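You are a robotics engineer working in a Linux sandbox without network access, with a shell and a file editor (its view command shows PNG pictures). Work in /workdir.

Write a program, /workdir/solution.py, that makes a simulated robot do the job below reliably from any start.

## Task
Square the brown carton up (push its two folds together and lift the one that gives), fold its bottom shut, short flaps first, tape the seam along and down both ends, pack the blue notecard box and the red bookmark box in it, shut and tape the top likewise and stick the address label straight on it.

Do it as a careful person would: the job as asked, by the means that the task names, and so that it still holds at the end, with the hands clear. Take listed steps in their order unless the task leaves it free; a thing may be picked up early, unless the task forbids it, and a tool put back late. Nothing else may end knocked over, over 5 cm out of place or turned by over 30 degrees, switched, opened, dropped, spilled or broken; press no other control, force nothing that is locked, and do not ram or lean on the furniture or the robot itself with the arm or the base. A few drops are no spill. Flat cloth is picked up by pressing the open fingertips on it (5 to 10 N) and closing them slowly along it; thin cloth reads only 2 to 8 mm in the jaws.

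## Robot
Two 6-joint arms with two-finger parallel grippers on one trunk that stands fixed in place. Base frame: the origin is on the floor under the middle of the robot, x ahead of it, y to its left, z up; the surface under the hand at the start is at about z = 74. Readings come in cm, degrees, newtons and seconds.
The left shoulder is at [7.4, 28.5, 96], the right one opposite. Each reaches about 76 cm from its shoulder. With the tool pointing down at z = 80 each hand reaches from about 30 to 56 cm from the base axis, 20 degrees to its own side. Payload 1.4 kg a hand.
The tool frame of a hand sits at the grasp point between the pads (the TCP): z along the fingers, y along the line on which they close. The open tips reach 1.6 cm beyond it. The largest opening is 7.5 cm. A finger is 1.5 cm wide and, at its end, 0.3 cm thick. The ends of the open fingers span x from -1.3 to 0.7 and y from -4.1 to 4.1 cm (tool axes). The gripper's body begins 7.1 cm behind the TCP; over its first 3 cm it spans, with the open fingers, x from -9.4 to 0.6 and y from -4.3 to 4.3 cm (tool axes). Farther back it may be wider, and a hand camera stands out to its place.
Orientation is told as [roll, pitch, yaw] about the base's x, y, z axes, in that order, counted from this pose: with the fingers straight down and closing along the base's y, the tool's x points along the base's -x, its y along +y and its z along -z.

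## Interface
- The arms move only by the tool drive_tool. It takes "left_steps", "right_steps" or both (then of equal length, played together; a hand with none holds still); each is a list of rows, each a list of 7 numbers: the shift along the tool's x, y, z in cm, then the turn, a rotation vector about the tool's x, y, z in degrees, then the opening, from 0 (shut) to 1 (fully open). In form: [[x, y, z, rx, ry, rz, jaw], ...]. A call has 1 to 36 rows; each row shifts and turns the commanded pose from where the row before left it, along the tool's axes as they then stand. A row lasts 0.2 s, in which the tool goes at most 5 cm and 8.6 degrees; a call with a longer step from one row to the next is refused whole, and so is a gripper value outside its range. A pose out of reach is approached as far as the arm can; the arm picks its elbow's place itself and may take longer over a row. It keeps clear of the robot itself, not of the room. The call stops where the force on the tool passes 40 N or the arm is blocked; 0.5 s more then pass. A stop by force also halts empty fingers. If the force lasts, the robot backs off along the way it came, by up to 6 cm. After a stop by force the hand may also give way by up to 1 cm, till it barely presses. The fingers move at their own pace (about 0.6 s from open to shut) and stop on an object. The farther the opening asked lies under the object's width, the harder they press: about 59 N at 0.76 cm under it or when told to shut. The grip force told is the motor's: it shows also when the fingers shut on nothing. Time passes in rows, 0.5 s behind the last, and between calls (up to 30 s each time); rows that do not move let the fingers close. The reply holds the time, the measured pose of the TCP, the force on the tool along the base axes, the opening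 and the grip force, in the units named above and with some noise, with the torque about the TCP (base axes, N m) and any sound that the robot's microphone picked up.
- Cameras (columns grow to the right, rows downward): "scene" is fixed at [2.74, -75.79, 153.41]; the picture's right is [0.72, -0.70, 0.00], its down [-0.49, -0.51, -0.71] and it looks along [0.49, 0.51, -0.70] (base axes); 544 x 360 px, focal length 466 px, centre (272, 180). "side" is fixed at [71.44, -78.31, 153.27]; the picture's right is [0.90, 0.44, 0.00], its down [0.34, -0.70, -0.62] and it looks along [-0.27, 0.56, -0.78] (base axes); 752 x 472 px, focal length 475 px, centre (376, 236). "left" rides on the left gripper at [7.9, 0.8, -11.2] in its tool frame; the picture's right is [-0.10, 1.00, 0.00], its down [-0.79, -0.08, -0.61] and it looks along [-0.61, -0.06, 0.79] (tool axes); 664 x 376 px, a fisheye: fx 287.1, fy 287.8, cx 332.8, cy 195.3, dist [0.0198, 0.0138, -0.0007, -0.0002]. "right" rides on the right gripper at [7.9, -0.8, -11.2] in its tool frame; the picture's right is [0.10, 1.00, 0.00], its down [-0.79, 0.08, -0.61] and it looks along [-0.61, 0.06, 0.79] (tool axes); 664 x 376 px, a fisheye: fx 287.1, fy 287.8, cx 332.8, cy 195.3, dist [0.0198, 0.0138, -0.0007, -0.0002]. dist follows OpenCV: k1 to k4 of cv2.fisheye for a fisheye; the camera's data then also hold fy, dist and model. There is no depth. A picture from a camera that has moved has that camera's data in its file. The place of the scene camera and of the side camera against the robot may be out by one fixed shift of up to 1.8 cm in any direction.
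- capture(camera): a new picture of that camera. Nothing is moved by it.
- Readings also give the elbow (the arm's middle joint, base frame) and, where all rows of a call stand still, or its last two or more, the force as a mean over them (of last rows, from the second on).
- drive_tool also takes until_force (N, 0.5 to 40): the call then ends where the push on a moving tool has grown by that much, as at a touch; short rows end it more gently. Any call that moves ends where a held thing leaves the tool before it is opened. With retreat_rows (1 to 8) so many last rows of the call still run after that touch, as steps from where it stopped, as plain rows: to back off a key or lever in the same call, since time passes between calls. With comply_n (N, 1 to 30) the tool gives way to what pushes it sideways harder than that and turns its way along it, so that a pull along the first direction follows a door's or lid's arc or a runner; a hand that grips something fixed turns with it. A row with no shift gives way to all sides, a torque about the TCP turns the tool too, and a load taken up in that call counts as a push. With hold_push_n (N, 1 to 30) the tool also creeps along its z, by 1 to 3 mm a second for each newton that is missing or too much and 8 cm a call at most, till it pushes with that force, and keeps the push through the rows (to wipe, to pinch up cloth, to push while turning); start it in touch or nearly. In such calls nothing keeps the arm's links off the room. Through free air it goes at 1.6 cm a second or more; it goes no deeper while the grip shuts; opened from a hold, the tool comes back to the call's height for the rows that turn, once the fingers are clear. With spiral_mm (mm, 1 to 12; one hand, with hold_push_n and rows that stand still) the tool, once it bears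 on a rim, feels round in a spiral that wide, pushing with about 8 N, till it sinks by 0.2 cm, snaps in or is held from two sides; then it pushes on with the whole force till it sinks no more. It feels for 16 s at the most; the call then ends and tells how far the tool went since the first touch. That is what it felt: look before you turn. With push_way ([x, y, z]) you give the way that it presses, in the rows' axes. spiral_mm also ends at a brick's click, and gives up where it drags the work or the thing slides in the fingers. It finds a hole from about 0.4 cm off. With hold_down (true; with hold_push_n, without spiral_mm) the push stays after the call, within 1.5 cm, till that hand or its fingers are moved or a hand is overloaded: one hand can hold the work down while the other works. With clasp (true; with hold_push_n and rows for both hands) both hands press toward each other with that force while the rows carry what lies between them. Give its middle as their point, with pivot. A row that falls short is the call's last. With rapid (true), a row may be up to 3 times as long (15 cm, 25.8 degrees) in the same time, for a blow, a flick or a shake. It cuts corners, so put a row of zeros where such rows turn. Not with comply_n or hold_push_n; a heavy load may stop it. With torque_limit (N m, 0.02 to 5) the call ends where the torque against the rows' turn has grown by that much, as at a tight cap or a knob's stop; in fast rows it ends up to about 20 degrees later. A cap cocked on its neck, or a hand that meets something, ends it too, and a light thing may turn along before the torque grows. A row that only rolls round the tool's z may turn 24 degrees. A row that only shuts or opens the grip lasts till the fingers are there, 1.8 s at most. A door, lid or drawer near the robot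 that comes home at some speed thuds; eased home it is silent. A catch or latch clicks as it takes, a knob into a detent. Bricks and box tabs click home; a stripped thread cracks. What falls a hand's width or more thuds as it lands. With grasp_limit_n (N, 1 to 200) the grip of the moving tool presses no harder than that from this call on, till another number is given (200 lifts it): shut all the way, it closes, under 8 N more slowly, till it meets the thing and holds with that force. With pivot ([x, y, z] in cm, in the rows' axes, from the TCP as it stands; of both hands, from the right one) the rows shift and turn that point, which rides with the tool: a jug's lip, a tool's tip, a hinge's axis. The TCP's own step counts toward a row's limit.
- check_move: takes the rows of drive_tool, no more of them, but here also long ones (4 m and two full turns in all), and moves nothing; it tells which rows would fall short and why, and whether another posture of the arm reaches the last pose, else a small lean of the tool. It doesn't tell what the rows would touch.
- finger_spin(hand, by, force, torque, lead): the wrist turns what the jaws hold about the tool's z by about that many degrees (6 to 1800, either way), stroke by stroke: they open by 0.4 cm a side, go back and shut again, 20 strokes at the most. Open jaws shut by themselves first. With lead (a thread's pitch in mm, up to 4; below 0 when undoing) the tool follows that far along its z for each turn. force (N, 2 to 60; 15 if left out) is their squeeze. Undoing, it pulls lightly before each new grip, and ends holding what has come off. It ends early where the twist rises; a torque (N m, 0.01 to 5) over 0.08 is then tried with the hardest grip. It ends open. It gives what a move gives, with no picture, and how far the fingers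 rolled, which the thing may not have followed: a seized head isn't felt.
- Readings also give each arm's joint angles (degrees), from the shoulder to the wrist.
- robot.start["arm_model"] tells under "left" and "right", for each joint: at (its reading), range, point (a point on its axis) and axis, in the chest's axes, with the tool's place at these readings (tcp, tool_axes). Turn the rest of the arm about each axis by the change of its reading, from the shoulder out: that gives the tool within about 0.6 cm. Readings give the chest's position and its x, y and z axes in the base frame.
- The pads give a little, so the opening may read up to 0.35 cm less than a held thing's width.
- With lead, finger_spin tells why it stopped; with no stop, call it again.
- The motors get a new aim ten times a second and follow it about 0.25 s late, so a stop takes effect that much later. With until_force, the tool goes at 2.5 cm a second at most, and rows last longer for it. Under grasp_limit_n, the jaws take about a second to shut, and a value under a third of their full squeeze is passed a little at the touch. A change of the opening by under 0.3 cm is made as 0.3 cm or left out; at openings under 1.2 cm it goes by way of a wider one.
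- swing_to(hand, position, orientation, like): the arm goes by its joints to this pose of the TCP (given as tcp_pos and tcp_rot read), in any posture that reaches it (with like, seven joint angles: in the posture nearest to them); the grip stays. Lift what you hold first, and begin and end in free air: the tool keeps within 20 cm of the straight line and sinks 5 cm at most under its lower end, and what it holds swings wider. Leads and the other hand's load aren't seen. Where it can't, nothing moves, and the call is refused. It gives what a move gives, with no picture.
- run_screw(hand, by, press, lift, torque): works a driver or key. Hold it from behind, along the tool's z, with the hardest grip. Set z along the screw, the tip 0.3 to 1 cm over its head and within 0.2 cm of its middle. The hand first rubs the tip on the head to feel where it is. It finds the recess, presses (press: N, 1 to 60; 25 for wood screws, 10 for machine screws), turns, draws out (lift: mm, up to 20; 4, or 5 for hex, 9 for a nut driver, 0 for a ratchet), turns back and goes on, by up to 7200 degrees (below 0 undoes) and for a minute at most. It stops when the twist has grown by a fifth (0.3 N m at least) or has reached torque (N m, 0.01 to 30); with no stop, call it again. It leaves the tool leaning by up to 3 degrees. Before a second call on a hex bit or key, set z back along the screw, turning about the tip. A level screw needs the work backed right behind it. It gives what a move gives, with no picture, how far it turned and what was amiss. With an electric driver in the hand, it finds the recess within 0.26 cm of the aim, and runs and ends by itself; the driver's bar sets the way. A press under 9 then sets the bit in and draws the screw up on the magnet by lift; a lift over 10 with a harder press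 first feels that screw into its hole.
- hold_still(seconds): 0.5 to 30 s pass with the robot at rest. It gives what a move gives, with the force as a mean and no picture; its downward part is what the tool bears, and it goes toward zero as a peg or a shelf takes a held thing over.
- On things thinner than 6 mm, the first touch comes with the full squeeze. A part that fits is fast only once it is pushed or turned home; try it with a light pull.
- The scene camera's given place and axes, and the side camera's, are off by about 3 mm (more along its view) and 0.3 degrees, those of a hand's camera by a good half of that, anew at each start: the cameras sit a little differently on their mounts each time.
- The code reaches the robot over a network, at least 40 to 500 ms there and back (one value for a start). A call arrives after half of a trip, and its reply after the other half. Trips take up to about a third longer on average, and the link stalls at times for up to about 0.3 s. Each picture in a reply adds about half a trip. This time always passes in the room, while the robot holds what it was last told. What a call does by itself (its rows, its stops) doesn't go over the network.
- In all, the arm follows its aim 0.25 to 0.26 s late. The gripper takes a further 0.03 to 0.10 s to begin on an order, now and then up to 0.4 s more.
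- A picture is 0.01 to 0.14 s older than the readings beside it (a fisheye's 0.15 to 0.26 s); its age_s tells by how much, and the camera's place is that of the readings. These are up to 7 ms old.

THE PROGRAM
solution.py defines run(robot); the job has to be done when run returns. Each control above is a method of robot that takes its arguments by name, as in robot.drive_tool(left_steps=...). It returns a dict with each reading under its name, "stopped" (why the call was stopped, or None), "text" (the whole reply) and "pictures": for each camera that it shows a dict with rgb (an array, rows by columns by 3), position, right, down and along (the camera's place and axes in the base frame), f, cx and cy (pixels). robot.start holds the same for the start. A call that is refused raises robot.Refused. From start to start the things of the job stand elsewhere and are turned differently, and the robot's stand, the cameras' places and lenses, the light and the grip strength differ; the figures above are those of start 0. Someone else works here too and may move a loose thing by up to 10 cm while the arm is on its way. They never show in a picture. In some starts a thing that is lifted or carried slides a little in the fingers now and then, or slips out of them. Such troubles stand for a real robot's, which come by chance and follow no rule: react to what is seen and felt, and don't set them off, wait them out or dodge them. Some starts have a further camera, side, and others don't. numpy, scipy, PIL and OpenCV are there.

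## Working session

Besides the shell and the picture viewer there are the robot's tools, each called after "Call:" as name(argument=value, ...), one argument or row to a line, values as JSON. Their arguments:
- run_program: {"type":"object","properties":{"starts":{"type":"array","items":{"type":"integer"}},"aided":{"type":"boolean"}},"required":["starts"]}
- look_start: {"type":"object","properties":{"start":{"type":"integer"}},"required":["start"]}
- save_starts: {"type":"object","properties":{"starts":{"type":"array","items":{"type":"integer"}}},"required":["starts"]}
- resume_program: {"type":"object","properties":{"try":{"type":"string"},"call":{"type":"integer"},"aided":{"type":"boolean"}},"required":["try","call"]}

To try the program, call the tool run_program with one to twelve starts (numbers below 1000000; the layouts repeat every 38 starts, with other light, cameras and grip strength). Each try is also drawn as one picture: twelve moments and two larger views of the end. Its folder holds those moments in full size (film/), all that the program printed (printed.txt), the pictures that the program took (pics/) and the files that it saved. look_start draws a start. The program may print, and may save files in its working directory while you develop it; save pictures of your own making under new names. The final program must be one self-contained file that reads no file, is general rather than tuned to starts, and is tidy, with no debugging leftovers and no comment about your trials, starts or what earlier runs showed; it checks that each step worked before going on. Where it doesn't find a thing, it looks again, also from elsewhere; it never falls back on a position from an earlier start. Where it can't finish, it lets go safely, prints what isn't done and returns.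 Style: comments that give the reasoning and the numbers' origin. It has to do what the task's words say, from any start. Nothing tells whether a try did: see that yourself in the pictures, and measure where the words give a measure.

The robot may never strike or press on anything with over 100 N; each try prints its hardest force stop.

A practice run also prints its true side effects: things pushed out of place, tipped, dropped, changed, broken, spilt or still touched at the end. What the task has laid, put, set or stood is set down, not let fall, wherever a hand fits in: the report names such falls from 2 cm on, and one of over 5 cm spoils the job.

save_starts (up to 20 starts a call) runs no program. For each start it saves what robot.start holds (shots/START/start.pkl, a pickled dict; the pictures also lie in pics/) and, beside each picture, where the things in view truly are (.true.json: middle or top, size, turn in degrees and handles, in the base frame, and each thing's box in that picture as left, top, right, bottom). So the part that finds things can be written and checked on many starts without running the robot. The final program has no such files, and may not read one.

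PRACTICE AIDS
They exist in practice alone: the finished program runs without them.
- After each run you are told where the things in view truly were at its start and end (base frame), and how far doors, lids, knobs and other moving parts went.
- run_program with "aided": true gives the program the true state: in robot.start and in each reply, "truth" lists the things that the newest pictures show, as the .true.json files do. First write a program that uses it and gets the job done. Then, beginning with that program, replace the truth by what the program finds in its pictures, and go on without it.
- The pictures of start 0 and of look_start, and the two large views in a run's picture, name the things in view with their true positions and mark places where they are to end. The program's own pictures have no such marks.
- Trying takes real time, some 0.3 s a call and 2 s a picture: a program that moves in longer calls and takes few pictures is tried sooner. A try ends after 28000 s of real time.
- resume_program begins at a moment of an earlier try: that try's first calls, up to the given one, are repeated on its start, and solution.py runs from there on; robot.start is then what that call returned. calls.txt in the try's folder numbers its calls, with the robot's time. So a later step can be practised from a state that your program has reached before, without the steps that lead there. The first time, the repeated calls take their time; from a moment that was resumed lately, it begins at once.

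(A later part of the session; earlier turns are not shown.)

```bash
cd /workdir && cat src/30_shapes.py
```

```text
# ---------------------------------------------------------------- shapes in pictures

def above(value, edge, soft=0.04):
    return np.clip((value - edge) / (2 * soft) + 0.5, 0, 1)


def colour_classes(colours, view):
    """How well each pixel fits each material, from 0 to 1.

    The table is neutral grey, so its colour in the same picture takes out the lamp and the camera.
    The edges lie midway between the materials' log colour ratios.
    """
    tint, light = tint_and_light(colours)
    tint, light = tint - view.table_tint, light - view.table_light
    redder, yellower = tint[..., 0] - tint[..., 1], tint[..., 1] - tint[..., 2]
    red = above(redder, 0.25, 0.08) * above(0.55 * redder, yellower)
    card = above(yellower, 0.15) * above(yellower, 0.9 * redder)
    roll = above(yellower, 0.45, 0.1)
    blue = above(-redder - yellower, 0.2, 0.06)
    white = above(light, 0.45, 0.1) * above(0.14, np.abs(yellower)) * above(0.3, np.abs(redder))
    # Glare turns any material white, and the small boxes have white in their print.
    return {"card": np.maximum(card, 0.5 * white), "gun": np.max([red, roll, 0.65 * white], axis=0), "white": white,
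            "blue": np.maximum(blue, 0.75 * white), "red": np.maximum(red, 0.75 * white)}


def silhouette(size, pixels, parts):
    """A mask of the convex parts, whose corners fall on those pixels."""
    mask, pixels, first = np.zeros(size, np.uint8), (16 * pixels).astype(np.int32), 0
    for part in parts:
        corners, first = pixels[first:first + len(part)], first + len(part)
        if len(part) > 4:
            cv2.fillConvexPoly(mask, cv2.convexHull(corners), 1, cv2.LINE_8, 4)
        elif cv2.contourArea(corners, oriented=True) < 0:
            # Four corners stand for a plate of bare metal, which from its outer side hides the rest.
            cv2.fillConvexPoly(mask, corners, 0, cv2.LINE_8, 4)
    return mask


class Sight:
    """What one picture says about a thing: a cut-out around it, each pixel for it or against it."""

    def __init__(self, view, centre, radius, material, table, others=()):
        ray = centre - view.place
        far = np.linalg.norm(ray)
        slope = min(1.4, radius / np.sqrt(max(far ** 2 - radius ** 2, 1)))
        self.place, self.turn = view.place, axes(ray, view.turn[:, 0] + 1e-3)
        self.focal = min(1.3 * view.focal[0], 130 / slope)
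        self.half = int(self.focal * slope)
        steps = np.arange(-self.half, self.half + 1) / self.focal
        self.rays = np.stack(np.broadcast_arrays(steps, steps[:, None], 1), axis=-1) @ self.turn.T
        self.colours, free = view.sample(self.place + self.rays)
        for other in others:
            free &= self.cover(other.parts()) == 0
        votes = 2 * colour_classes(self.colours, view)[material] - 1
        # Beyond the table the room may have any colour, so there a match proves nothing.
        behind = self.place + self.rays * (TABLE - self.place[2]) / np.minimum(self.rays[..., 2:], -1e-3)
        votes = np.where(table.distance(behind) < 0.1, votes, np.minimum(votes, 0))
        self.votes = (votes * free).astype(np.float32)
        # A pixel's area at the thing, with the sharper picture counting for more.
        self.weight = far / self.focal

    def cover(self, parts):
        p = (np.concatenate(parts) - self.place) @ self.turn
        return silhouette(self.rays.shape[:2], self.half + self.focal * p[:, :2] / np.maximum(p[:, 2:], 1), parts)

    def score(self, parts):
        return self.weight * float(np.vdot(self.votes, self.cover(parts)))


def agreement(sights, parts):
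    """From -1 to 1, how far the pixels inside the outline show the thing, and the share seen at all."""
    masks = [sight.cover(parts) for sight in sights]
    seen = sum(s.weight * np.abs(s.votes[m > 0]).sum() for s, m in zip(sights, masks))
    whole = sum(s.weight * m.sum() for s, m in zip(sights, masks))
    return sum(sight.score(parts) for sight in sights) / (seen + 1), seen / (whole + 1)


def best_fit(sights, shape, spread):
    """The changes to a shape, expected to be about as large as spread, that suit the pictures best.

    An evolution strategy: try a cloud of changes, then move and reshape the cloud towards the best.
    """
    random, size = np.random.default_rng(0), len(spread)
    middle, cloud = np.zeros(size), np.eye(size)
    for _ in range(14 + 2 * size):
        tries = random.multivariate_normal(middle, cloud, 16 + 4 * size)
        scores = []
        for one in tries:
            parts = shape(one * spread).parts()
            scores.append(sum(sight.score(parts) for sight in sights) - 0.5 * one @ one)
        best = tries[np.argsort(scores)[-4 - size:]] - middle
        middle, cloud = middle + best.mean(axis=0), 0.4 * cloud + 0.6 * best.T @ best / len(best)
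    return shape(middle * spread)


def block(x, y, z):
    """The corners of a block between those limits."""
    return vec([(a, b, c) for a in x for b in y for c in z])


def drum(x, y, z, radius):
    return vec([(x + radius * cos(a), y + radius * sin(a), c) for a in range(0, 360, 20) for c in z])


@dataclass
class Thing:
    """A rigid thing: its outline as convex parts, and the box around it, in its own frame."""
    name: str
    material: str
    size: np.ndarray
    outline: list
    place: np.ndarray = field(default_factory=lambda: np.zeros(3))
    turn: np.ndarray = field(default_factory=lambda: np.eye(3))

    def parts(self):
        return [self.place + part @ self.turn.T for part in self.outline]

    def box(self):
        return Box(self.place, self.turn, self.size / 2)

    def slid(self, change):
        return replace(self, place=self.place + (*change[:2], 0), turn=turned(Z * change[2]) @ self.turn)

    def tumbled(self, change):
        return replace(self, place=self.place + change[:3], turn=turned(change[3:]) @ self.turn)

    @property
    def yaw(self):
        return heading(self.turn[:, 0])


def brick(name, material, size, height=None):
    size = vec(size)
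    return Thing(name, material, size, [block(*np.outer(size, (-0.5, 0.5)))],
                 Z * (TABLE + (height or size[2] / 2)))


def plan_votes(views, material, height, table):
    """On a 1 cm grid at that height: how far the pictures agree that the material is there."""
    grid = PLAN[::PER_CM, ::PER_CM] * (1, 1, 0) + Z * height
    total, count = np.zeros(grid.shape[:2]), np.zeros(grid.shape[:2])
    for view in views:
        colours, free = view.sample(grid)
        rays = grid - view.place
        weight = free * np.maximum(-rays[..., 2] / np.linalg.norm(rays, axis=-1) - 0.3, 0)
        total += weight * (2 * colour_classes(colours, view)[material] - 1)
        count += weight
    votes = (total / (count + 0.05)).astype(np.float32)
    return grid, np.where(table.distance(PLAN[::PER_CM, ::PER_CM]) < 0.1, votes, np.minimum(votes, 0))


def search_plan(views, thing, table, others=()):
    """The place and turn, to about 1 cm and 5 degrees, at which the thing's plan fits best."""
    grid, votes = plan_votes(views, thing.material, thing.place[2], table)
    for parts in (other.parts() for other in others):
        votes[silhouette(votes.shape, np.concatenate(parts)[:, 1::-1] - grid[0, 0, 1::-1], parts) > 0] = -0.5
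    half = int(np.linalg.norm((np.concatenate(thing.parts()) - thing.place)[:, :2], axis=1).max()) + 3
    best = (-np.inf, None)
    for yaw in range(0, 360, 6):
        parts = thing.slid((0, 0, yaw)).parts()
        inside = silhouette((2 * half + 1,) * 2, (np.concatenate(parts) - thing.place)[:, 1::-1] + half, parts)
        # The rim around it must not be of the same colour, or any larger patch would do.
        rim = cv2.dilate(inside, np.ones((5, 5), np.uint8)) - inside
        fit = cv2.filter2D(votes, -1, inside / inside.sum() - 0.5 * rim / rim.sum(),
                           borderType=cv2.BORDER_CONSTANT)
        at = np.unravel_index(fit.argmax(), fit.shape)
        if fit[at] > best[0]:
            best = (fit[at], thing.slid((*(grid[at] - thing.place)[:2], yaw)))
    return best[1]


# ---------------------------------------------------------------- the things of the job

# Sizes are those of the things themselves. The carton: between the middles of its walls.
LENGTH, WIDTH, HEIGHT, CARD = 21.0, 14.4, 9.6, 0.35
# Per wall (two short, two long): its flaps' creases from mid-height, their length and width.
CREASE, FLAP, FLAP_WIDTH = vec(4.4, 4.4, 4.8, 4.8), vec(7.2, 7.2, 7.4, 7.4), vec(13.4, 13.4, 20.4, 20.4)


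@dataclass
class Carton:
    """The axes run along the long walls, across them, and through the tube to its upper end.

    Walls and flaps are counted: short at +x, short at -x, long at +y, long at -y.
    A flap is at 0 degrees in line with its wall and at 90 when shut.
    """
    place: np.ndarray
    turn: np.ndarray
    corner: float = 90.0
    upper: np.ndarray = field(default_factory=lambda: np.zeros(4))
    lower: np.ndarray = field(default_factory=lambda: np.zeros(4))
    name = "carton"
    material = "card"

    def walls(self):
        """Each wall's middle, the direction along it and its inward normal."""
        d, n, _ = self.turn.T
        short, out = n * sin(self.corner) - d * cos(self.corner), d * sin(self.corner) + n * cos(self.corner)
        middles = self.place + vec(d * LENGTH, -d * LENGTH, short * WIDTH, -short * WIDTH) / 2
        return middles, vec(short, short, d, d), vec(-out, out, -n, n)

    def parts(self):
        middles, along, inward = self.walls()
        u = self.turn[:, 2]
        plates = [(middles, along * vec(WIDTH, WIDTH, LENGTH, LENGTH)[:, None], CREASE[:, None] * 2 * u, inward)]
        for end, angles in ((u, self.upper[:, None]), (-u, self.lower[:, None])):
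            reach = (end * cos(angles) + inward * sin(angles)) * FLAP[:, None]
            plates.append((middles + CREASE[:, None] * end + reach / 2, along * FLAP_WIDTH[:, None], reach,
                           inward * cos(angles) - end * sin(angles)))
        signs = block((-0.5, 0.5), (-0.5, 0.5), (-CARD / 2, CARD / 2))
        return [part for centres, *edges in plates for part in centres[:, None] + signs @ np.stack(edges, axis=1)]

    def hinge(self, k):
        """The middle of an upper flap's crease, and the way in which it folds."""
        middles, _, inward = self.walls()
        return middles[k] + CREASE[k] * self.turn[:, 2], inward[k]

    def box(self):
        return self.bounds

    @cached_property
    def bounds(self):
        corners = (np.concatenate(self.parts()) - self.place) @ self.turn
        low, high = corners.min(axis=0), corners.max(axis=0)
        return Box(self.place + self.turn @ (low + high) / 2, self.turn, (high - low) / 2)

    def slid(self, change):
        return replace(self, place=self.place + (*change[:2], 0), turn=turned(Z * change[2]) @ self.turn)

    def bent(self, change):
        """Slid, with its corner angle changed, and the upper flaps if the change goes on."""
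        corner = self.corner + change[3]
        rise = self.turn[2, 1] * WIDTH / 2 * (sin(corner) - sin(self.corner))
        return replace(self, place=self.place + rise * Z, corner=corner,
                       upper=self.upper + (change[4:] if len(change) > 4 else 0)).slid(change)

    @property
    def yaw(self):
        return heading(self.turn[:, 0])


def lying_carton(place, yaw, corner):
    """The tube on one of its long walls."""
    d = level(yaw)
    return Carton(vec(*place[:2], TABLE + CARD / 2 + WIDTH / 2 * sin(corner)), np.c_[d, Z, cross(d, Z)], corner)


def standing_carton(place, yaw, on_flaps):
    """The tube on end: on its open flaps, or on its shut bottom."""
    if on_flaps:
        return Carton(vec(*place[:2], TABLE + CREASE[2] + FLAP[2]), turned(Z * yaw))
    return Carton(vec(*place[:2], TABLE + CREASE[2] + CARD / 2), turned(Z * yaw), lower=SHUT)


SHUT = np.full(4, 90.0)
# Two layers of card with a little air between them.
FLAT = 3.5
GOODS = (brick("blue notecard box", "blue", (5.4, 9.6, 3.2)), brick("red bookmark box", "red", (4.6, 12, 2.6)))
LABEL = brick("label", "white", (6.4, 9.6, 0.02), height=7.5)
FEEDER = brick("label feeder", None, (12, 11.8, 7.5))
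# The leaflet leans back on a stand; its white lower margin is what is looked for.
LEAFLET_FOOT = brick("leaflet", "white", (1.5, 42, 1.5))
ROLL = vec(3.75, 0.85, 0)
GUN = Thing("tape gun", "gun", vec(30.7, 12.5, 5.8),
            [drum(*ROLL[:2], (-2.35, 2.45), 5.4), block((-15.25, -3), (-2.8, -0.6), (-1.75, 1.75)),
             vec((-4, 2.7, -2.8), (7.5, 2.7, -2.8), (12, -3.7, -2.8), (-4, -3, -2.8))], Z * (TABLE + 2.9))
# What the roll looks like from above, however the gun lies: at least this patch.
ANY_ROLL = Thing(GUN.name, "gun", vec(9, 9, 2), [drum(0, 0, (-1, 1), 4.5)], Z * (TABLE + 4.3))
```

```bash
cd /workdir && cat src/40_room.py
```

```text
# ---------------------------------------------------------------- the workplace

def table_top(views):
    """The table as a box: only at its height do all pictures show the same mottling."""
    patterns, bare = vec([mottling(view) for view in views]).swapaxes(0, 1)
    squares = (patterns ** 2).sum(axis=0)
    shared, whole = (cv2.blur(a, (7, 7)) for a in (patterns.sum(axis=0) ** 2 - squares,
                                                   squares * (bare.sum(axis=0) - 1)))
    alike = shared > 0.6 * whole + 1e-4
    rows, columns = (np.flatnonzero(alike.sum(axis=k) > 12 * PER_CM) for k in (1, 0))
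    low, high = PLAN[rows[0], columns[0]] - 10 * Z, PLAN[rows[-1], columns[-1]]
    return Box((low + high) / 2, np.eye(3), (high - low) / 2)


def leaflet_at(foot):
    """The sheet rises 26.5 cm over 19.3 cm; the wedge under it is taken to be full."""
    turn = turned(Z * wrap(foot.yaw, 180)) @ turned(Y * -54)
    sheet = brick("leaflet", None, (33, 43, 12))
    return replace(sheet, place=foot.place + turn @ vec(15.5, 0, -6), turn=turn)


def feeder_under(label):
    """The label sticks out of its feeder towards the robot."""
    yaw = wrap(label.yaw + 90, 180)
    return FEEDER.slid((*(label.place + 3.5 * level(yaw))[:2], yaw))


def roomiest(candidates, rate, ample=2.0):
    """The first candidate that leaves ample room, or else the one that leaves the most, and that room."""
    best, most = None, -np.inf
    for candidate in candidates:
        room = rate(candidate)
        if room > most:
            best, most = candidate, room
        if room >= ample:
            break
    return best, most


def choose(what, candidates, rate, ample=2.0):
    best, room = roomiest(candidates, rate, ample)
    # The balls and boxes are a little larger than what they stand for.
    check(room > -1, f"there is no room to {what}")
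    return best


def least(tests):
    """The least room that the tests find; they end at the first that finds none."""
    room = np.inf
    for test in tests:
        room = min(room, test())
        if room < 0:
            break
    return room


def best_first(candidates, rate):
    """Those that leave ample room as they come, then the others that leave any, the roomier first."""
    tight = []
    for candidate in candidates:
        room = rate(candidate)
        if room >= 2:
            yield candidate
        elif room > 0:
            tight.append((room, candidate))
    yield from (candidate for _, candidate in sorted(tight, key=lambda pair: -pair[0]))


def check(condition, complaint):
    if not condition:
        raise Failed(complaint)


def apart(first, second):
    """The gap between two boxes along the axis that parts them best; below 0 they overlap."""
    ways = np.c_[first.axes, second.axes].T
    reach = sum(np.abs(ways @ box.axes) @ box.half for box in (first, second))
    return (np.abs(ways @ (first.centre - second.centre)) - reach).max()


# Out of the other arm's way, with the hand high beside the trunk.
REST = vec(-50, -20, 125, 75, 0, 0)
# In the tool's frame: the middle of the part of the picture that the fingers leave free.
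GAZE = unit((-0.25, 0, 0.97))


class Work:
    """The robot with all that it has found out about the table and the things on it."""

    def __init__(self, robot):
        self.robot = robot
        self.arms = Arms(robot)
        self.eyes = Eyes(robot, self.arms)
        self.table = None
        self.things = {}
        # Each thing's place when first taken; for each laden hand, the thing as it lay and the grip.
        self.homes, self.carried = {}, {}

    @property
    def carton(self):
        return self.things["carton"]

    @property
    def edge(self):
        return self.table.centre[0] - self.table.half[0]

    def note(self, thing):
        self.things[thing.name] = thing
        return thing

    def unload(self, hand):
        self.carried.pop(hand, None)
        self.arms.load[hand] = Load()

    def supposing(self, thing):
        """The same workplace with the thing elsewhere, to plan ahead in."""
        supposed = copy(self)
        supposed.things = {**self.things, thing.name: thing}
        return supposed

    def boxes(self, *without):
        """What the arms keep clear of. A wall may stand behind the table and at its right end."""
        if self.table is None:
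            # Until it has been seen: anything up to 9 cm tall on the table, 32 cm out of reach.
            return [on_table((60, 0), 0, (84, 240, 9)), on_table((85, 0), 0, (36, 240, 32))]
        walls = [Box(self.table.centre + way * (self.table.half + 22), np.eye(3), 200 - 180 * np.abs(way))
                 for way in (X, -Y)]
        things = [thing.box() for name, thing in self.things.items() if name not in without]
        return walls + things + [self.table] * ("table" not in without)

    def ease(self, *touched, loads=None, without=(), **ways):
        """The room that the ways leave; the fingers may meet the table and the things given."""
        boxes = self.boxes("table", *without, *(thing.name for thing in touched))
        return self.arms.ease(boxes, [self.table, *(thing.box() for thing in touched)], loads, **ways)

    def gap_round(self, thing, *without):
        """The gap that the thing would keep from the others."""
        box = thing.box()
        return min(apart(box, other) for other in self.boxes("table", thing.name, *without))

    def over_table(self, points):
        """How far the points lie inside the table's outline."""
        return (self.table.half - np.abs(vec(points) - self.table.centre))[..., :2].min()

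    def travel(self, *without, **aims):
        """Bring the hands to their aims, one after the other, clearing the way where needed."""
        def gap(hand):
            return self.arms.clearance(hand, self.arms.joints(hand, aims[hand]), [], aims[hand].jaw)

        for hand in sorted(aims, key=gap, reverse=True):
            other = other_than(hand)
            arrived = other in aims and np.allclose(self.arms.aim[other].place, aims[other].place, atol=0.1)
            if gap(hand) < 4 and not arrived and not self.arms.aim[other].force.any():
                self.rest(other)
            self.arms.travel(hand, aims[hand], self.boxes(*without))

    def rest(self, *hands):
        for hand in hands:
            posture = Posture(self.arms.mount[hand], REST * MIRROR[hand])
            self.arms.travel(hand, Aim(posture.place, posture.turn), self.boxes())

    def picture(self, *cameras):
        # A hand's picture is up to 0.26 s old, so the arms have to be at rest before it.
        self.arms.reply = self.robot.hold_still(seconds=0.5)
        return [self.eyes.take(camera) for camera in cameras]

    def outlooks(self, hand, point, distance, tilts):
        """Poses from which the hand's camera sees the point, those near the present one first."""
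        camera, aims = self.eyes.seat[hand][0], []
        for towards, tilt, roll in product(range(-90, 91, 15), tilts, (0, -50, 50)):
            turn = pointing(towards + (-30 if hand == "left" else 30), tilt, roll) @ axes(GAZE, X).T
            aims.append(Aim(point - turn @ (distance * GAZE + camera), turn))
        now = self.arms.joints(hand)
        return sorted(aims, key=lambda aim: np.linalg.norm(self.arms.joints(hand, aim) - now))

    def look_at(self, hand, point, distance, tilts=(20, 40), facing=Z):
        """Take a picture from where the hand's camera has a free view of a point on a face."""
        other = other_than(hand)
        twin, radii = self.arms.balls(other, self.arms.joints(other))

        def rate(aim):
            line = np.linspace(aim.place + aim.turn @ self.eyes.seat[hand][0], point, 8)[:6]
            free = (np.linalg.norm(line[:, None] - twin, axis=-1) - radii).min() - 3
            return min(free, self.arms.ease(self.boxes(), **{hand: aim, other: self.arms.aim[other]}))

        aims = [aim for aim in self.outlooks(hand, point, distance, tilts) if aim.turn @ GAZE @ facing < -0.4]
        aim, room = roomiest(aims, rate, ample=4)
        if room < 1:
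            # The other cameras have to do.
            self.rest(hand)
            return []
        self.travel(**{hand: aim})
        return self.picture(hand)

    def sights(self, thing, views, radius=None):
        """The best few sights of the thing, where it is thought to be."""
        box = thing.box()
        # The label is seen against its feeder or the carton; all else may hide a thing or pass for it.
        behind = (FEEDER.name, "carton") if thing.name == LABEL.name else ()
        others = [other for name, other in self.things.items() if name not in (thing.name, *behind)]
        sights = [Sight(view, box.centre, radius or np.linalg.norm(box.half) + 3, thing.material, self.table, others)
                  for view in views if (box.centre - view.place) @ view.turn[:, 2] > 0]
        parts = thing.parts()
        return sorted(sights, key=lambda s: -s.weight * np.abs(s.votes * s.cover(parts)).sum())[:5]

    def fit(self, thing, views, shape=None, spread=(1, 1, 5)):
        """The thing as the pictures show it, or None if it is not about where it was thought."""
        thing = best_fit(self.sights(thing, views), shape or thing.slid, vec(spread))
        return thing if self.match(thing, views) > 0.4 else None

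    def match(self, thing, views):
        match, seen = agreement(self.sights(thing, views), thing.parts())
        return match if seen > 0.15 else 0

    def spot(self, thing, views):
        """Roughly where on the whole table the thing is."""
        others = [other for name, other in self.things.items() if name not in (thing.name, FEEDER.name)]
        return search_plan(views, thing, self.table, others)

    def search(self, thing, views):
        return self.fit(self.spot(thing, views), views)

    def fallen_gun(self, views):
        """A gun that has been dropped may lie on either face, stand on its edge or lean on something."""
        flats = [self.spot(replace(GUN, turn=turned(X * over)), views) for over in (0, 180)]
        roll = self.spot(ANY_ROLL, views).place
        sights = [sight for place in (roll, flats[1].place) for sight in self.sights(replace(GUN, place=place), views, 24)]

        def score(gun):
            return sum(sight.score(gun.parts()) for sight in sights)

        guns = (replace(GUN, place=roll - turn @ ROLL, turn=turn) for turn in Rotation.random(1500, 0).as_matrix())
        guns = sorted((gun for gun in guns if gun.parts()[1][:, 2].min() > TABLE - 2), key=score)[-4:]
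        # Lying on a face is by far the likeliest, so it wins unless another posture is clearly better.
        fits = [(best_fit(sights, gun.slid, vec(1.5, 1.5, 6)), 1.08) for gun in flats]
        fits += [(best_fit(sights, gun.tumbled, vec(1.5, 1.5, 1.5, 12, 12, 12)), 1) for gun in guns]
        gun = max(fits, key=lambda fit: score(fit[0]) * fit[1])[0]
        return gun if self.match(gun, views) > 0.5 else None

    def sweep(self, postures=SURVEY):
        """Pictures of the whole table from both hands and the fixed cameras."""
        views = []
        for hand in HANDS:
            self.rest(other_than(hand))
            for q in postures * MIRROR[hand]:
                if self.table is None or self.arms.clearance(hand, q, self.boxes()) > 3:
                    posture = Posture(self.arms.mount[hand], q)
                    self.arms.travel(hand, Aim(posture.place, posture.turn, 0), self.boxes())
                    views += self.picture(hand)
        self.rest(hand)
        return views + self.picture(*self.eyes.fixed)

    def inspect(self, corner=2, flaps=(), otherwise=()):
        """Look at the carton and fit its place and turn, and within those spreads its corner and upper flaps.

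        If it is not about where it was thought, it is looked for all over, also in the other postures.
        """
        views = [view for hand in HANDS for view in self.look_at(hand, self.carton.box().centre, 38)]
        views += self.picture(*self.eyes.fixed)

        def fitted(carton, spread):
            return best_fit(self.sights(carton, views), carton.bent, vec(spread, spread, 4, corner, *flaps))

        found = [fitted(self.carton, 1.5)]
        if self.match(found[0], views) < 0.9:
            for posture in (self.carton, *otherwise):
                rough = self.spot(posture, views)
                # Its two ends look alike, so it is taken to have turned by the smaller angle.
                found.append(fitted(rough.slid((0, 0, 180 * (abs(wrap(rough.yaw - posture.yaw)) > 90))), 2.5))
        best = max(found, key=lambda carton: self.match(carton, views))
        check(self.match(best, views) > 0.7, "the carton is not as it should be")
        return self.note(best)

    def find(self, thing, views):
        """The thing where it now is: near its known place, else anywhere in these or new pictures."""
        found = self.fit(thing, views)
        if not found or self.match(found, views) < 0.75:
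            if thing.name == GUN.name:
                return self.find_gun(views)
            found = max(filter(None, (found, self.search(thing, views))), default=None,
                        key=lambda one: self.match(one, views))
        found = found or self.search(thing, self.sweep())
        check(found, f"the {thing.name} is not to be seen")
        # End for end a plain box is the same.
        return self.note(found.slid((0, 0, 180 * (abs(wrap(found.yaw - thing.yaw)) > 90))))

    def find_gun(self, views):
        """A few pictures do for a gun that lies as it should; any other posture takes a look from all round."""
        gun = self.fallen_gun(views)
        if not gun or gun.turn[2, 2] < 0.999 or self.match(gun, views) < 0.75:
            self.note(gun or self.things[GUN.name])
            gun = self.fallen_gun(views + self.sweep())
        check(gun, "the tape gun is not to be seen")
        return self.note(gun)

    def look_for(self, hand, name):
        """Find a thing that has been dropped."""
        self.rest(hand)
        views = self.picture(*self.eyes.fixed) + self.look_at(hand, self.things[name].place, 45)
        return self.find_gun(views) if name == GUN.name else self.find(self.things[name], views)


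def survey(work):
    """Calibrate the arms and cameras, and find the table and all things on it."""
    views = work.sweep()
    matches, error = calibrate(work.eyes, views)
    # A good fit has over a thousand matches that agree to about 0.03 of a pixel's angle times 100.
    check(matches > 300 and error < 0.1, "the arms could not be calibrated on the table's pattern")
    for hand in HANDS:
        work.arms.aim[hand] = work.arms.measured(hand)
    work.table = table_top(views)
    work.things = {}
    foot = work.search(LEAFLET_FOOT, views)
    if foot:
        work.note(leaflet_at(foot))
    for thing in (GUN, *GOODS, LABEL, lying_carton((0, 0), 0, FLAT)):
        found = work.search(thing, views) or work.search(thing, work.sweep())
        check(found, f"the {thing.name} is not to be seen")
        work.note(found)
    work.note(feeder_under(work.things[LABEL.name]))
    # End for end the flat carton has the same outline but for the slits between its flaps.
    sights = work.sights(work.carton, views)
    work.note(max((best_fit(sights, work.carton.slid((0, 0, turn)).slid, vec(0.5, 0.5, 2)) for turn in (0, 180)),
                  key=lambda carton: sum(sight.score(carton.parts()) for sight in sights)))
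```

```bash
cd /workdir && cat src/50_carry.py src/90_job.py
```

```text
# ---------------------------------------------------------------- picking and placing

@dataclass
class Grip:
    """The TCP's pose in a thing's own frame, with the jaws' opening before and width after."""
    place: np.ndarray
    turn: np.ndarray
    opening: float
    width: float

    def aim(self, thing, jaw=0, force=(0, 0, 0), contact=(0, 0, 0)):
        return Aim(thing.place + thing.turn @ self.place, thing.turn @ self.turn, jaw, vec(force),
                   (vec(contact) - self.place) @ self.turn)

    def held(self, thing, tool):
        turn = tool.turn @ self.turn.T
        return replace(thing, place=tool.place - turn @ self.place, turn=turn)

    def showing(self, thing, tool):
        """The same grip, with the thing where it is seen to be."""
        return replace(self, place=(tool.place - thing.place) @ thing.turn, turn=thing.turn.T @ tool.turn)

    def load(self, thing):
        if thing.name == GUN.name:
            weight, centre, balls = GUN_WEIGHT, vec(3.25, 0, 0), GUN_BALLS
        else:
            x, y, radius = thing.size / 2 - (1, 1, 0)
            weight, centre, balls = 0.6, np.zeros(3), vec(list(product((-x, x), (-y, 0, y), [0], [radius])))
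        return Load(weight, (centre - self.place) @ self.turn,
                    np.c_[(balls[:, :3] - self.place) @ self.turn, balls[:, 3]])


def handle_grip(camera_side, tilt, back=6, lean=0):
    """Across the gun's handle, the fingers tilting towards the roll and leaning about the handle."""
    turn = turned(X * lean) @ axes(vec(sin(tilt), 0, -cos(tilt)), camera_side * X)
    return Grip(vec(-back, -1.7, -0.2), turn, *((0.8, 3.5) if abs(lean) == 90 else (0.7, 2.2)))


TAPING = handle_grip(1, 15)
# Upright and close to the roll is best; the other grips are for a gun that lies far off or has fallen.
FETCHING = [handle_grip(side, tilt, back, lean) for lean, back, tilt, side
            in product((0, 90, -90, 180, 20, -20, 35, -35), (6, 10), (20, -15, 45, -45), (-1, 1))]
GUN_WEIGHT = 4.3
GUN_BALLS = vec([(x, -1.7, 0, 1.8) for x in (-13.7, -10.7, -7.7, -4.7)]
                + [(3.75 + 3 * cos(a), 0.85 + 3 * sin(a), z, 2.4) for a in range(0, 360, 60) for z in (-0.8, 0.8)]
                + [(13.3, -4.1, -1, 2.2), (13.3, -4.1, 1, 2.2), (10.3, -3.6, 0, 2.5), (-1.7, -2.6, 0, 2.5)])


def box_grips(thing, tilts=(0, 15, 30)):
    """From above across the width, the fingertips 1.6 cm down its sides."""
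    width, _, height = thing.size
    return [Grip(Z * height / 2, pointing(towards, tilt), (width + 1.9) / OPENING, width)
            for tilt in tilts for towards in (90, -90)]


def ease_of_grip(work, hand, thing, grip):
    aim = grip.aim(thing, grip.opening)
    balls, way = hand_balls(grip.opening), {hand: [aim, aim.lifted(9)]}
    if (aim.place[2] + balls[:, :3] @ aim.turn[2] - balls[:, 3]).min() < TABLE - 0.6:
        return -9
    # Fingers may pass close by a neighbour; 1.5 cm more keeps that from ruling the choice.
    return least((lambda: work.ease(thing, **way) + 1.5,
                  lambda: work.ease(*{**work.things, thing.name: thing}.values(), **way)))


def pick(work, hand, name, plan):
    """Grip the thing as plan(thing) says. Returns the grip, with the thing not yet lifted."""
    arms = work.arms
    for _ in range(3):
        thing = work.things[name]
        grip = plan(thing)
        over = grip.aim(thing, grip.opening).lifted(10)
        # Held as for taping, the camera would be past the roll, which it has to see.
        work.travel(**{hand: over.shifted(5 * thing.turn[:, 0] * (grip is TAPING))})
        found = work.find(thing, work.picture(hand, *work.eyes.fixed))
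        if np.linalg.norm(found.place - thing.place) < 2 and np.linalg.norm(turn_of(found.turn @ thing.turn.T)) < 12 \
                and np.linalg.norm(arms.aim[hand].place - over.place) < 6:
            break
    else:
        raise Failed(f"the {name} does not stay where it was seen")
    aim = grip.aim(found, grip.opening)
    arms.move(**{hand: aim.lifted(5)})
    arms.move(step=1.5, **{hand: aim})
    # Someone may have moved the thing while the hand came down.
    there = work.fit(found, work.picture(hand, *work.eyes.fixed), spread=(0.5, 0.5, 2))
    check(there and np.linalg.norm(there.place - found.place) < 1.2, f"the {name} has been moved")
    # The small boxes are light card: 14 N carries them and leaves them whole.
    width = arms.grip(hand, 0, grasp_limit_n=200 if name == GUN.name else 14)
    check(abs(width - grip.width) < 0.7, f"the {hand} hand has missed the {name}")
    work.homes.setdefault(name, found)
    work.carried[hand], arms.load[hand] = (found, grip), grip.load(found)
    return grip


def seated(work, hand, thing, grip):
    """The grip as the cameras now show it: a thing may have slid or turned between the pads."""
    arms = work.arms
    arms.load[hand] = replace(arms.load[hand], balls=Load().balls)
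    views, tool = work.picture(*HANDS, *work.eyes.fixed), arms.measured(hand)

    def slid(change):
        return grip.held(thing, Aim(tool.place + tool.turn @ (change * (1, 0, 1)), tool.turn @ turned(change * Y)))

    found = work.fit(grip.held(thing, tool), views, slid, (0.5, 4, 0.5))
    if found:
        grip = grip.showing(found, tool)
    arms.load[hand] = grip.load(thing)
    return grip


def put(work, hand, thing, grip, opening=None):
    """Lower the thing from above its place and let go."""
    arms = work.arms
    arms.move(step=1, **{hand: grip.aim(thing).shifted(-0.1 * Z)})
    check(abs(arms.width(hand) - grip.width) < 0.7, f"the {thing.name} is no longer in the {hand} hand")
    work.unload(hand)
    arms.move(**{hand: grip.aim(thing)})
    arms.grip(hand, opening or grip.opening, grasp_limit_n=200)
    arms.move(step=1.5, **{hand: arms.aim[hand].lifted(9)})
    work.note(thing)


# How high things are carried: just over the boxes.
LOW = 4


def skimming(work, hand, thing, grip, first, last):
    """Aims that take the held thing from one aim to another with its lowest point just over the table."""
    ends = [grip.held(thing, aim).place for aim in (first, last)]
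    balls, way = grip.load(thing).balls, []
    # Turning joint by joint keeps the wrist within its range.
    turns = Posture(work.arms.mount[hand], np.linspace(*(work.arms.joints(hand, aim) for aim in (first, last)), 16)).turn
    for place, turn in zip(np.linspace(*ends, 16), turns):
        place = place + turn @ grip.turn.T @ grip.place
        way.append(Aim(vec(*place[:2], TABLE + LOW - (balls[:, :3] @ turn[2] - balls[:, 3]).min()), turn, 0))
    return way + [way[-1].towards(last, k) for k in (0.5, 1)]


def carry(work, hand, name, way):
    """Go that way if it is free, and gently: what slips out then falls least far, and stays where it falls."""
    q = work.arms.joints(hand, way[1:])
    if slack(q).min() > 2 and work.arms.clearance(hand, q, work.boxes(name)).min() > 0.5:
        work.arms.move(step=2.2, turn=5.5, **{hand: way})
    else:
        work.travel(name, **{hand: way[-1]})


def shift(work, hand, name, places, grips):
    """Take the thing to the first of the places that suits, and return that place."""
    def plan(thing):
        nonlocal goal
        usable = [(grip, room) for grip in grips if (room := ease_of_grip(work, hand, thing, grip)) > -1]
        goal, (grip, _) = choose(f"move the {name}", product(places, usable),
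                                 lambda c: min(c[1][1], ease_of_grip(work, hand, c[0], c[1][0])), ample=1.5)
        return grip

    goal = None
    grip = pick(work, hand, name, plan)
    thing = work.things[name]
    work.arms.move(step=1, **{hand: grip.aim(thing).shifted(LOW * Z)})
    carry(work, hand, name, skimming(work, hand, thing, grip, grip.aim(thing), grip.aim(goal).shifted(LOW * Z)))
    put(work, hand, goal, grip)
    return goal


def laid(thing, x, y, yaw):
    return thing.slid((x - thing.place[0], y - thing.place[1], yaw - thing.yaw))


def gun_places(work, yaws):
    """Free places for the gun to the right of the work."""
    places = (laid(GUN, work.edge + x, y, yaw) for yaw, y, x in product(yaws, range(-61, -42, 3), (15, 12, 18, 21)))
    return [place for place in places if work.gap_round(place, "carton") > 2]


def tilted(gun, edge, angle):
    """The lying gun tilted onto that edge of it, which is given as a direction in its own frame."""
    turn = gun.turn @ turned(cross(Z, edge) * angle)
    return replace(gun, turn=turn, place=vec(*gun.place[:2], TABLE - (GUN_BALLS[:, :3] @ turn[2] - GUN_BALLS[:, 3]).min()))


def gun_stages(work):
    """Postures in which the gun can be let go of on its way, each with the one that it then rests in.

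    To be turned over it is stood on its roll and roller in between. Held by its faces it cannot be
    laid quite flat, and settles by itself as the fingers leave.
    """
    flats = [place for yaw in range(0, 360, 30) for place in gun_places(work, [yaw])[2::8]]
    stable = flats + [tilted(flat, *how) for how in ((level(39.5), 90), (Y, 180)) for flat in flats]
    return [*zip(stable, stable),
            *((tilted(flat, edge, angle), flat) for angle, edge in product((25, 45), (Y, -Y)) for flat in flats)]


def next_places(work, goals, room):
    """Of the places that one grip can take the gun to, those from which the fewest more lead to a goal."""
    def grips_at(gun):
        reached = slack(work.arms.joints("right", [grip.aim(gun) for grip in FETCHING])) > 0
        return {k for k in np.flatnonzero(reached) if ease_of_grip(work, "right", gun, FETCHING[k]) > room}

    now, places, stages = grips_at(work.things[GUN.name]), goals, None
    while now and places:
        arriving = set().union(*map(grips_at, places))
        if arriving & now:
            return places
        stages = [(stage, grips_at(resting)) for stage, resting in gun_stages(work)] if stages is None else stages
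        places = [stage for stage, leaving in stages if leaving & arriving]
        stages = [(stage, leaving) for stage, leaving in stages if not leaving & arriving]
    return []


def bring_gun(work, goals):
    """Bring the gun from however it lies to one of the goals, in stages where one grip will not do."""
    for _ in range(6):
        gun = work.things[GUN.name]
        if any(np.linalg.norm(gun.place - goal.place) < 2 and np.linalg.norm(turn_of(gun.turn @ goal.turn.T)) < 6
               for goal in goals):
            return
        places = next_places(work, goals[:12], 0.7) or next_places(work, goals[:12], -1)
        if shift(work, "right", GUN.name, places, FETCHING).turn[2, 2] < 0.99:
            work.look_for("right", GUN.name)
    raise Failed("the tape gun cannot be turned the right way")


def ready_gun(work):
    """The wrist can roll far enough to take the gun for taping only if it lies turned to the left."""
    places = sorted(gun_places(work, (30, 38, 46)), key=lambda place: place.place[1])
    bring_gun(work, [place for place in places if ease_of_grip(work, "right", place, TAPING) > 2.5])


def return_gun(work):
    bring_gun(work, [work.homes[GUN.name]])


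def clear_goods(work):
    """Move each box, where needed, to the left of the work and within easy reach of the left hand."""
    def handy(thing):
        return (thing.box().corners()[:, 1].min() > 11 and
                max(ease_of_grip(work, "left", thing, grip) for grip in box_grips(thing, [0])) > 2)

    # The one farther left goes first, as it may be in the other's way.
    for thing in sorted((work.things[good.name] for good in GOODS), key=lambda thing: -thing.place[1]):
        if not handy(thing):
            spots = sorted(product(work.edge + np.arange(6, 26, 3), range(16, 40, 3), (90, 45, 0, 135)),
                           key=lambda spot: np.linalg.norm(spot[:2] - thing.place[:2]))
            places = (laid(thing, x, y, thing.yaw + wrap(yaw - thing.yaw, 180)) for x, y, yaw in spots)
            places = [place for place in places if work.over_table(place.box().corners()) > 1.5
                      and work.gap_round(place) > 3]
            shift(work, "left", thing.name, list(islice(filter(handy, places), 12)), box_grips(thing))


# ---------------------------------------------------------------- the job

def free_hands(work):
    """After a mishap: put back what a hand still carries, let go of all else, and draw the hands back."""
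    arms = work.arms
    for hand in HANDS:
        now, (thing, grip) = arms.measured(hand), work.carried.get(hand, (None, None))
        if thing and abs(arms.width(hand) - grip.width) < 0.7:
            now.jaw = 0
        else:
            if thing:
                fallen = grip.held(thing, now)
                work.note(laid(thing, *fallen.place[:2], fallen.yaw))
            work.unload(hand)
            now.jaw = min(1, now.jaw + 0.2) if arms.width(hand) > 0.1 else 0
            arms.move(options={"grasp_limit_n": 200}, **{hand: now})
        ways = (now.backed(back).shifted(up * Z) for back, up in ((5, 3), (0, 7), (5, 0), (2, 1), (0, 0)))
        arms.move(step=1.5, **{hand: next((aim for aim in ways if slack(arms.joints(hand, aim)) > 1), now)})
    for hand in sorted(HANDS, key=work.carried.__contains__):
        if hand in work.carried:
            thing, grip = work.carried[hand]
            work.travel(thing.name, **{hand: grip.aim(thing).shifted(5 * Z)})
            put(work, hand, thing, seated(work, hand, thing, grip))
        work.rest(hand)


def recover(work):
    """Free the hands, and look for what they had carried."""
    carried = [(hand, thing.name) for hand, (thing, _) in work.carried.items()]
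    free_hands(work)
    for hand, name in carried:
        # The gun is four times as heavy as the carton and may have knocked it aside.
        if name == GUN.name:
            work.inspect()
        work.look_for(hand, name)


def persist(work, step, *arguments, tries=5):
    """Each step goes by where things were last seen, so after a mishap it is simply taken again."""
    for done in range(tries):
        try:
            if done:
                recover(work)
            return step(work, *arguments)
        except Failed as failure:
            if done == tries - 1:
                raise
            print(f"Trying again: {failure}")


def square(work):
    for push in (17, 24):
        bring_flat(work)
        square_up(work, push)
        if work.inspect(corner=12, otherwise=[opened(work.carton, FLAT)]).corner > 65:
            return
    raise Failed("the carton does not stay open")


def closing_places(work, on_flaps):
    """Places for the standing carton at which it can be folded and taped, the best first."""
    def room(carton):
        shut, gun = replace(carton, upper=SHUT), {"right": TAPING.load(GUN)}
        return least((lambda: 2 * work.over_table(carton.box().corners()) + 2,
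                      lambda: work.gap_round(carton, GUN.name),
                      lambda: short_style(work, "left", carton, carton)[1],
                      lambda: work.ease(shut, without=[GUN.name], loads=gun, right=rolling(carton, TAPING, TAPE_RUN)),
                      lambda: long_style(work, carton, "right")[1] + 0.5,
                      lambda: long_style(work, carton, "left")[1],
                      lambda: short_style(work, "right", carton, carton)[1],
                      lambda: hold_for(work, carton)[1] - 0.7))

    spots = sorted(product(work.edge + np.arange(9, 30, 2), range(-26, -3, 2), (130, 124, 135)),
                   key=lambda s: np.linalg.norm((vec(s) - (41 if on_flaps else 44, -17, 130)) * (1, 1, 0.3)))
    return best_first((standing_carton(spot[:2], spot[2], on_flaps) for spot in spots), room)


def erect(work, places):
    lying = work.carton
    try:
        stand_up(work, places(work))
    except Failed as failure:
        print(f"Looking again: {failure}")
        free_hands(work)
    check(work.inspect(corner=12, otherwise=[lying]).turn[2, 2] > 0.9, "the carton does not stand")


def close_shorts(work, on_flaps):
    goal = work.carton if on_flaps else next(closing_places(work, on_flaps), None)
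    check(goal, "there is no room to close the carton")
    reached = fold_shorts(work, goal)
    # From above, a flap inside the carton shows its angle only to some 20 degrees.
    seen = work.inspect(corner=3, flaps=(8, 8, 3, 3)).upper[:2].min()
    check(reached > 120 and seen > 45, "the short flaps have not gone in")


def close_longs(work):
    fold_longs(work)
    check(work.inspect(flaps=(2, 2, 6, 6)).upper[2:].min() > 25, "a long flap has sprung back")


def tape(work):
    for strips in range(4):
        ready_gun(work)
        if work.carton.upper[NEAR] > 80:
            ajar = replace(work.carton, upper=AJAR)
            if work.inspect(otherwise=[ajar]).upper[NEAR] > 80 and max(gaps_in_tape(work)) < 0.2:
                return
        check(strips < 3, "the tape does not stick")
        tape_seam(work)


STEPS = (("finding the things", survey),
         ("laying the tape gun ready", ready_gun),
         ("making room", clear_goods),
         ("squaring the carton up", square),
         ("standing it bottom up", erect, partial(closing_places, on_flaps=True)),
         ("folding the bottom's short flaps", close_shorts, True),
         ("folding the bottom's long flaps", close_longs),
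         ("taping the bottom", tape),
         ("tipping the carton over", lay_down),
         ("standing it upright", erect, packing_places),
         *((f"packing the {good.name}", pack, good) for good in GOODS),
         ("folding the top's short flaps", close_shorts, False),
         ("folding the top's long flaps", close_longs),
         ("taping the top", tape),
         ("sticking the label on", stick_label),
         ("checking the label", check_label),
         ("putting the tape gun back", return_gun))


def run(robot):
    work = Work(robot)
    for done, (_, step, *arguments) in enumerate(STEPS):
        try:
            persist(work, step, *arguments)
        except (Failed, robot.Refused) as failure:
            print(f"Stopped, as {failure}. Not done: {', '.join(what for what, *_ in STEPS[done:])}.")
            break
    free_hands(work)
```

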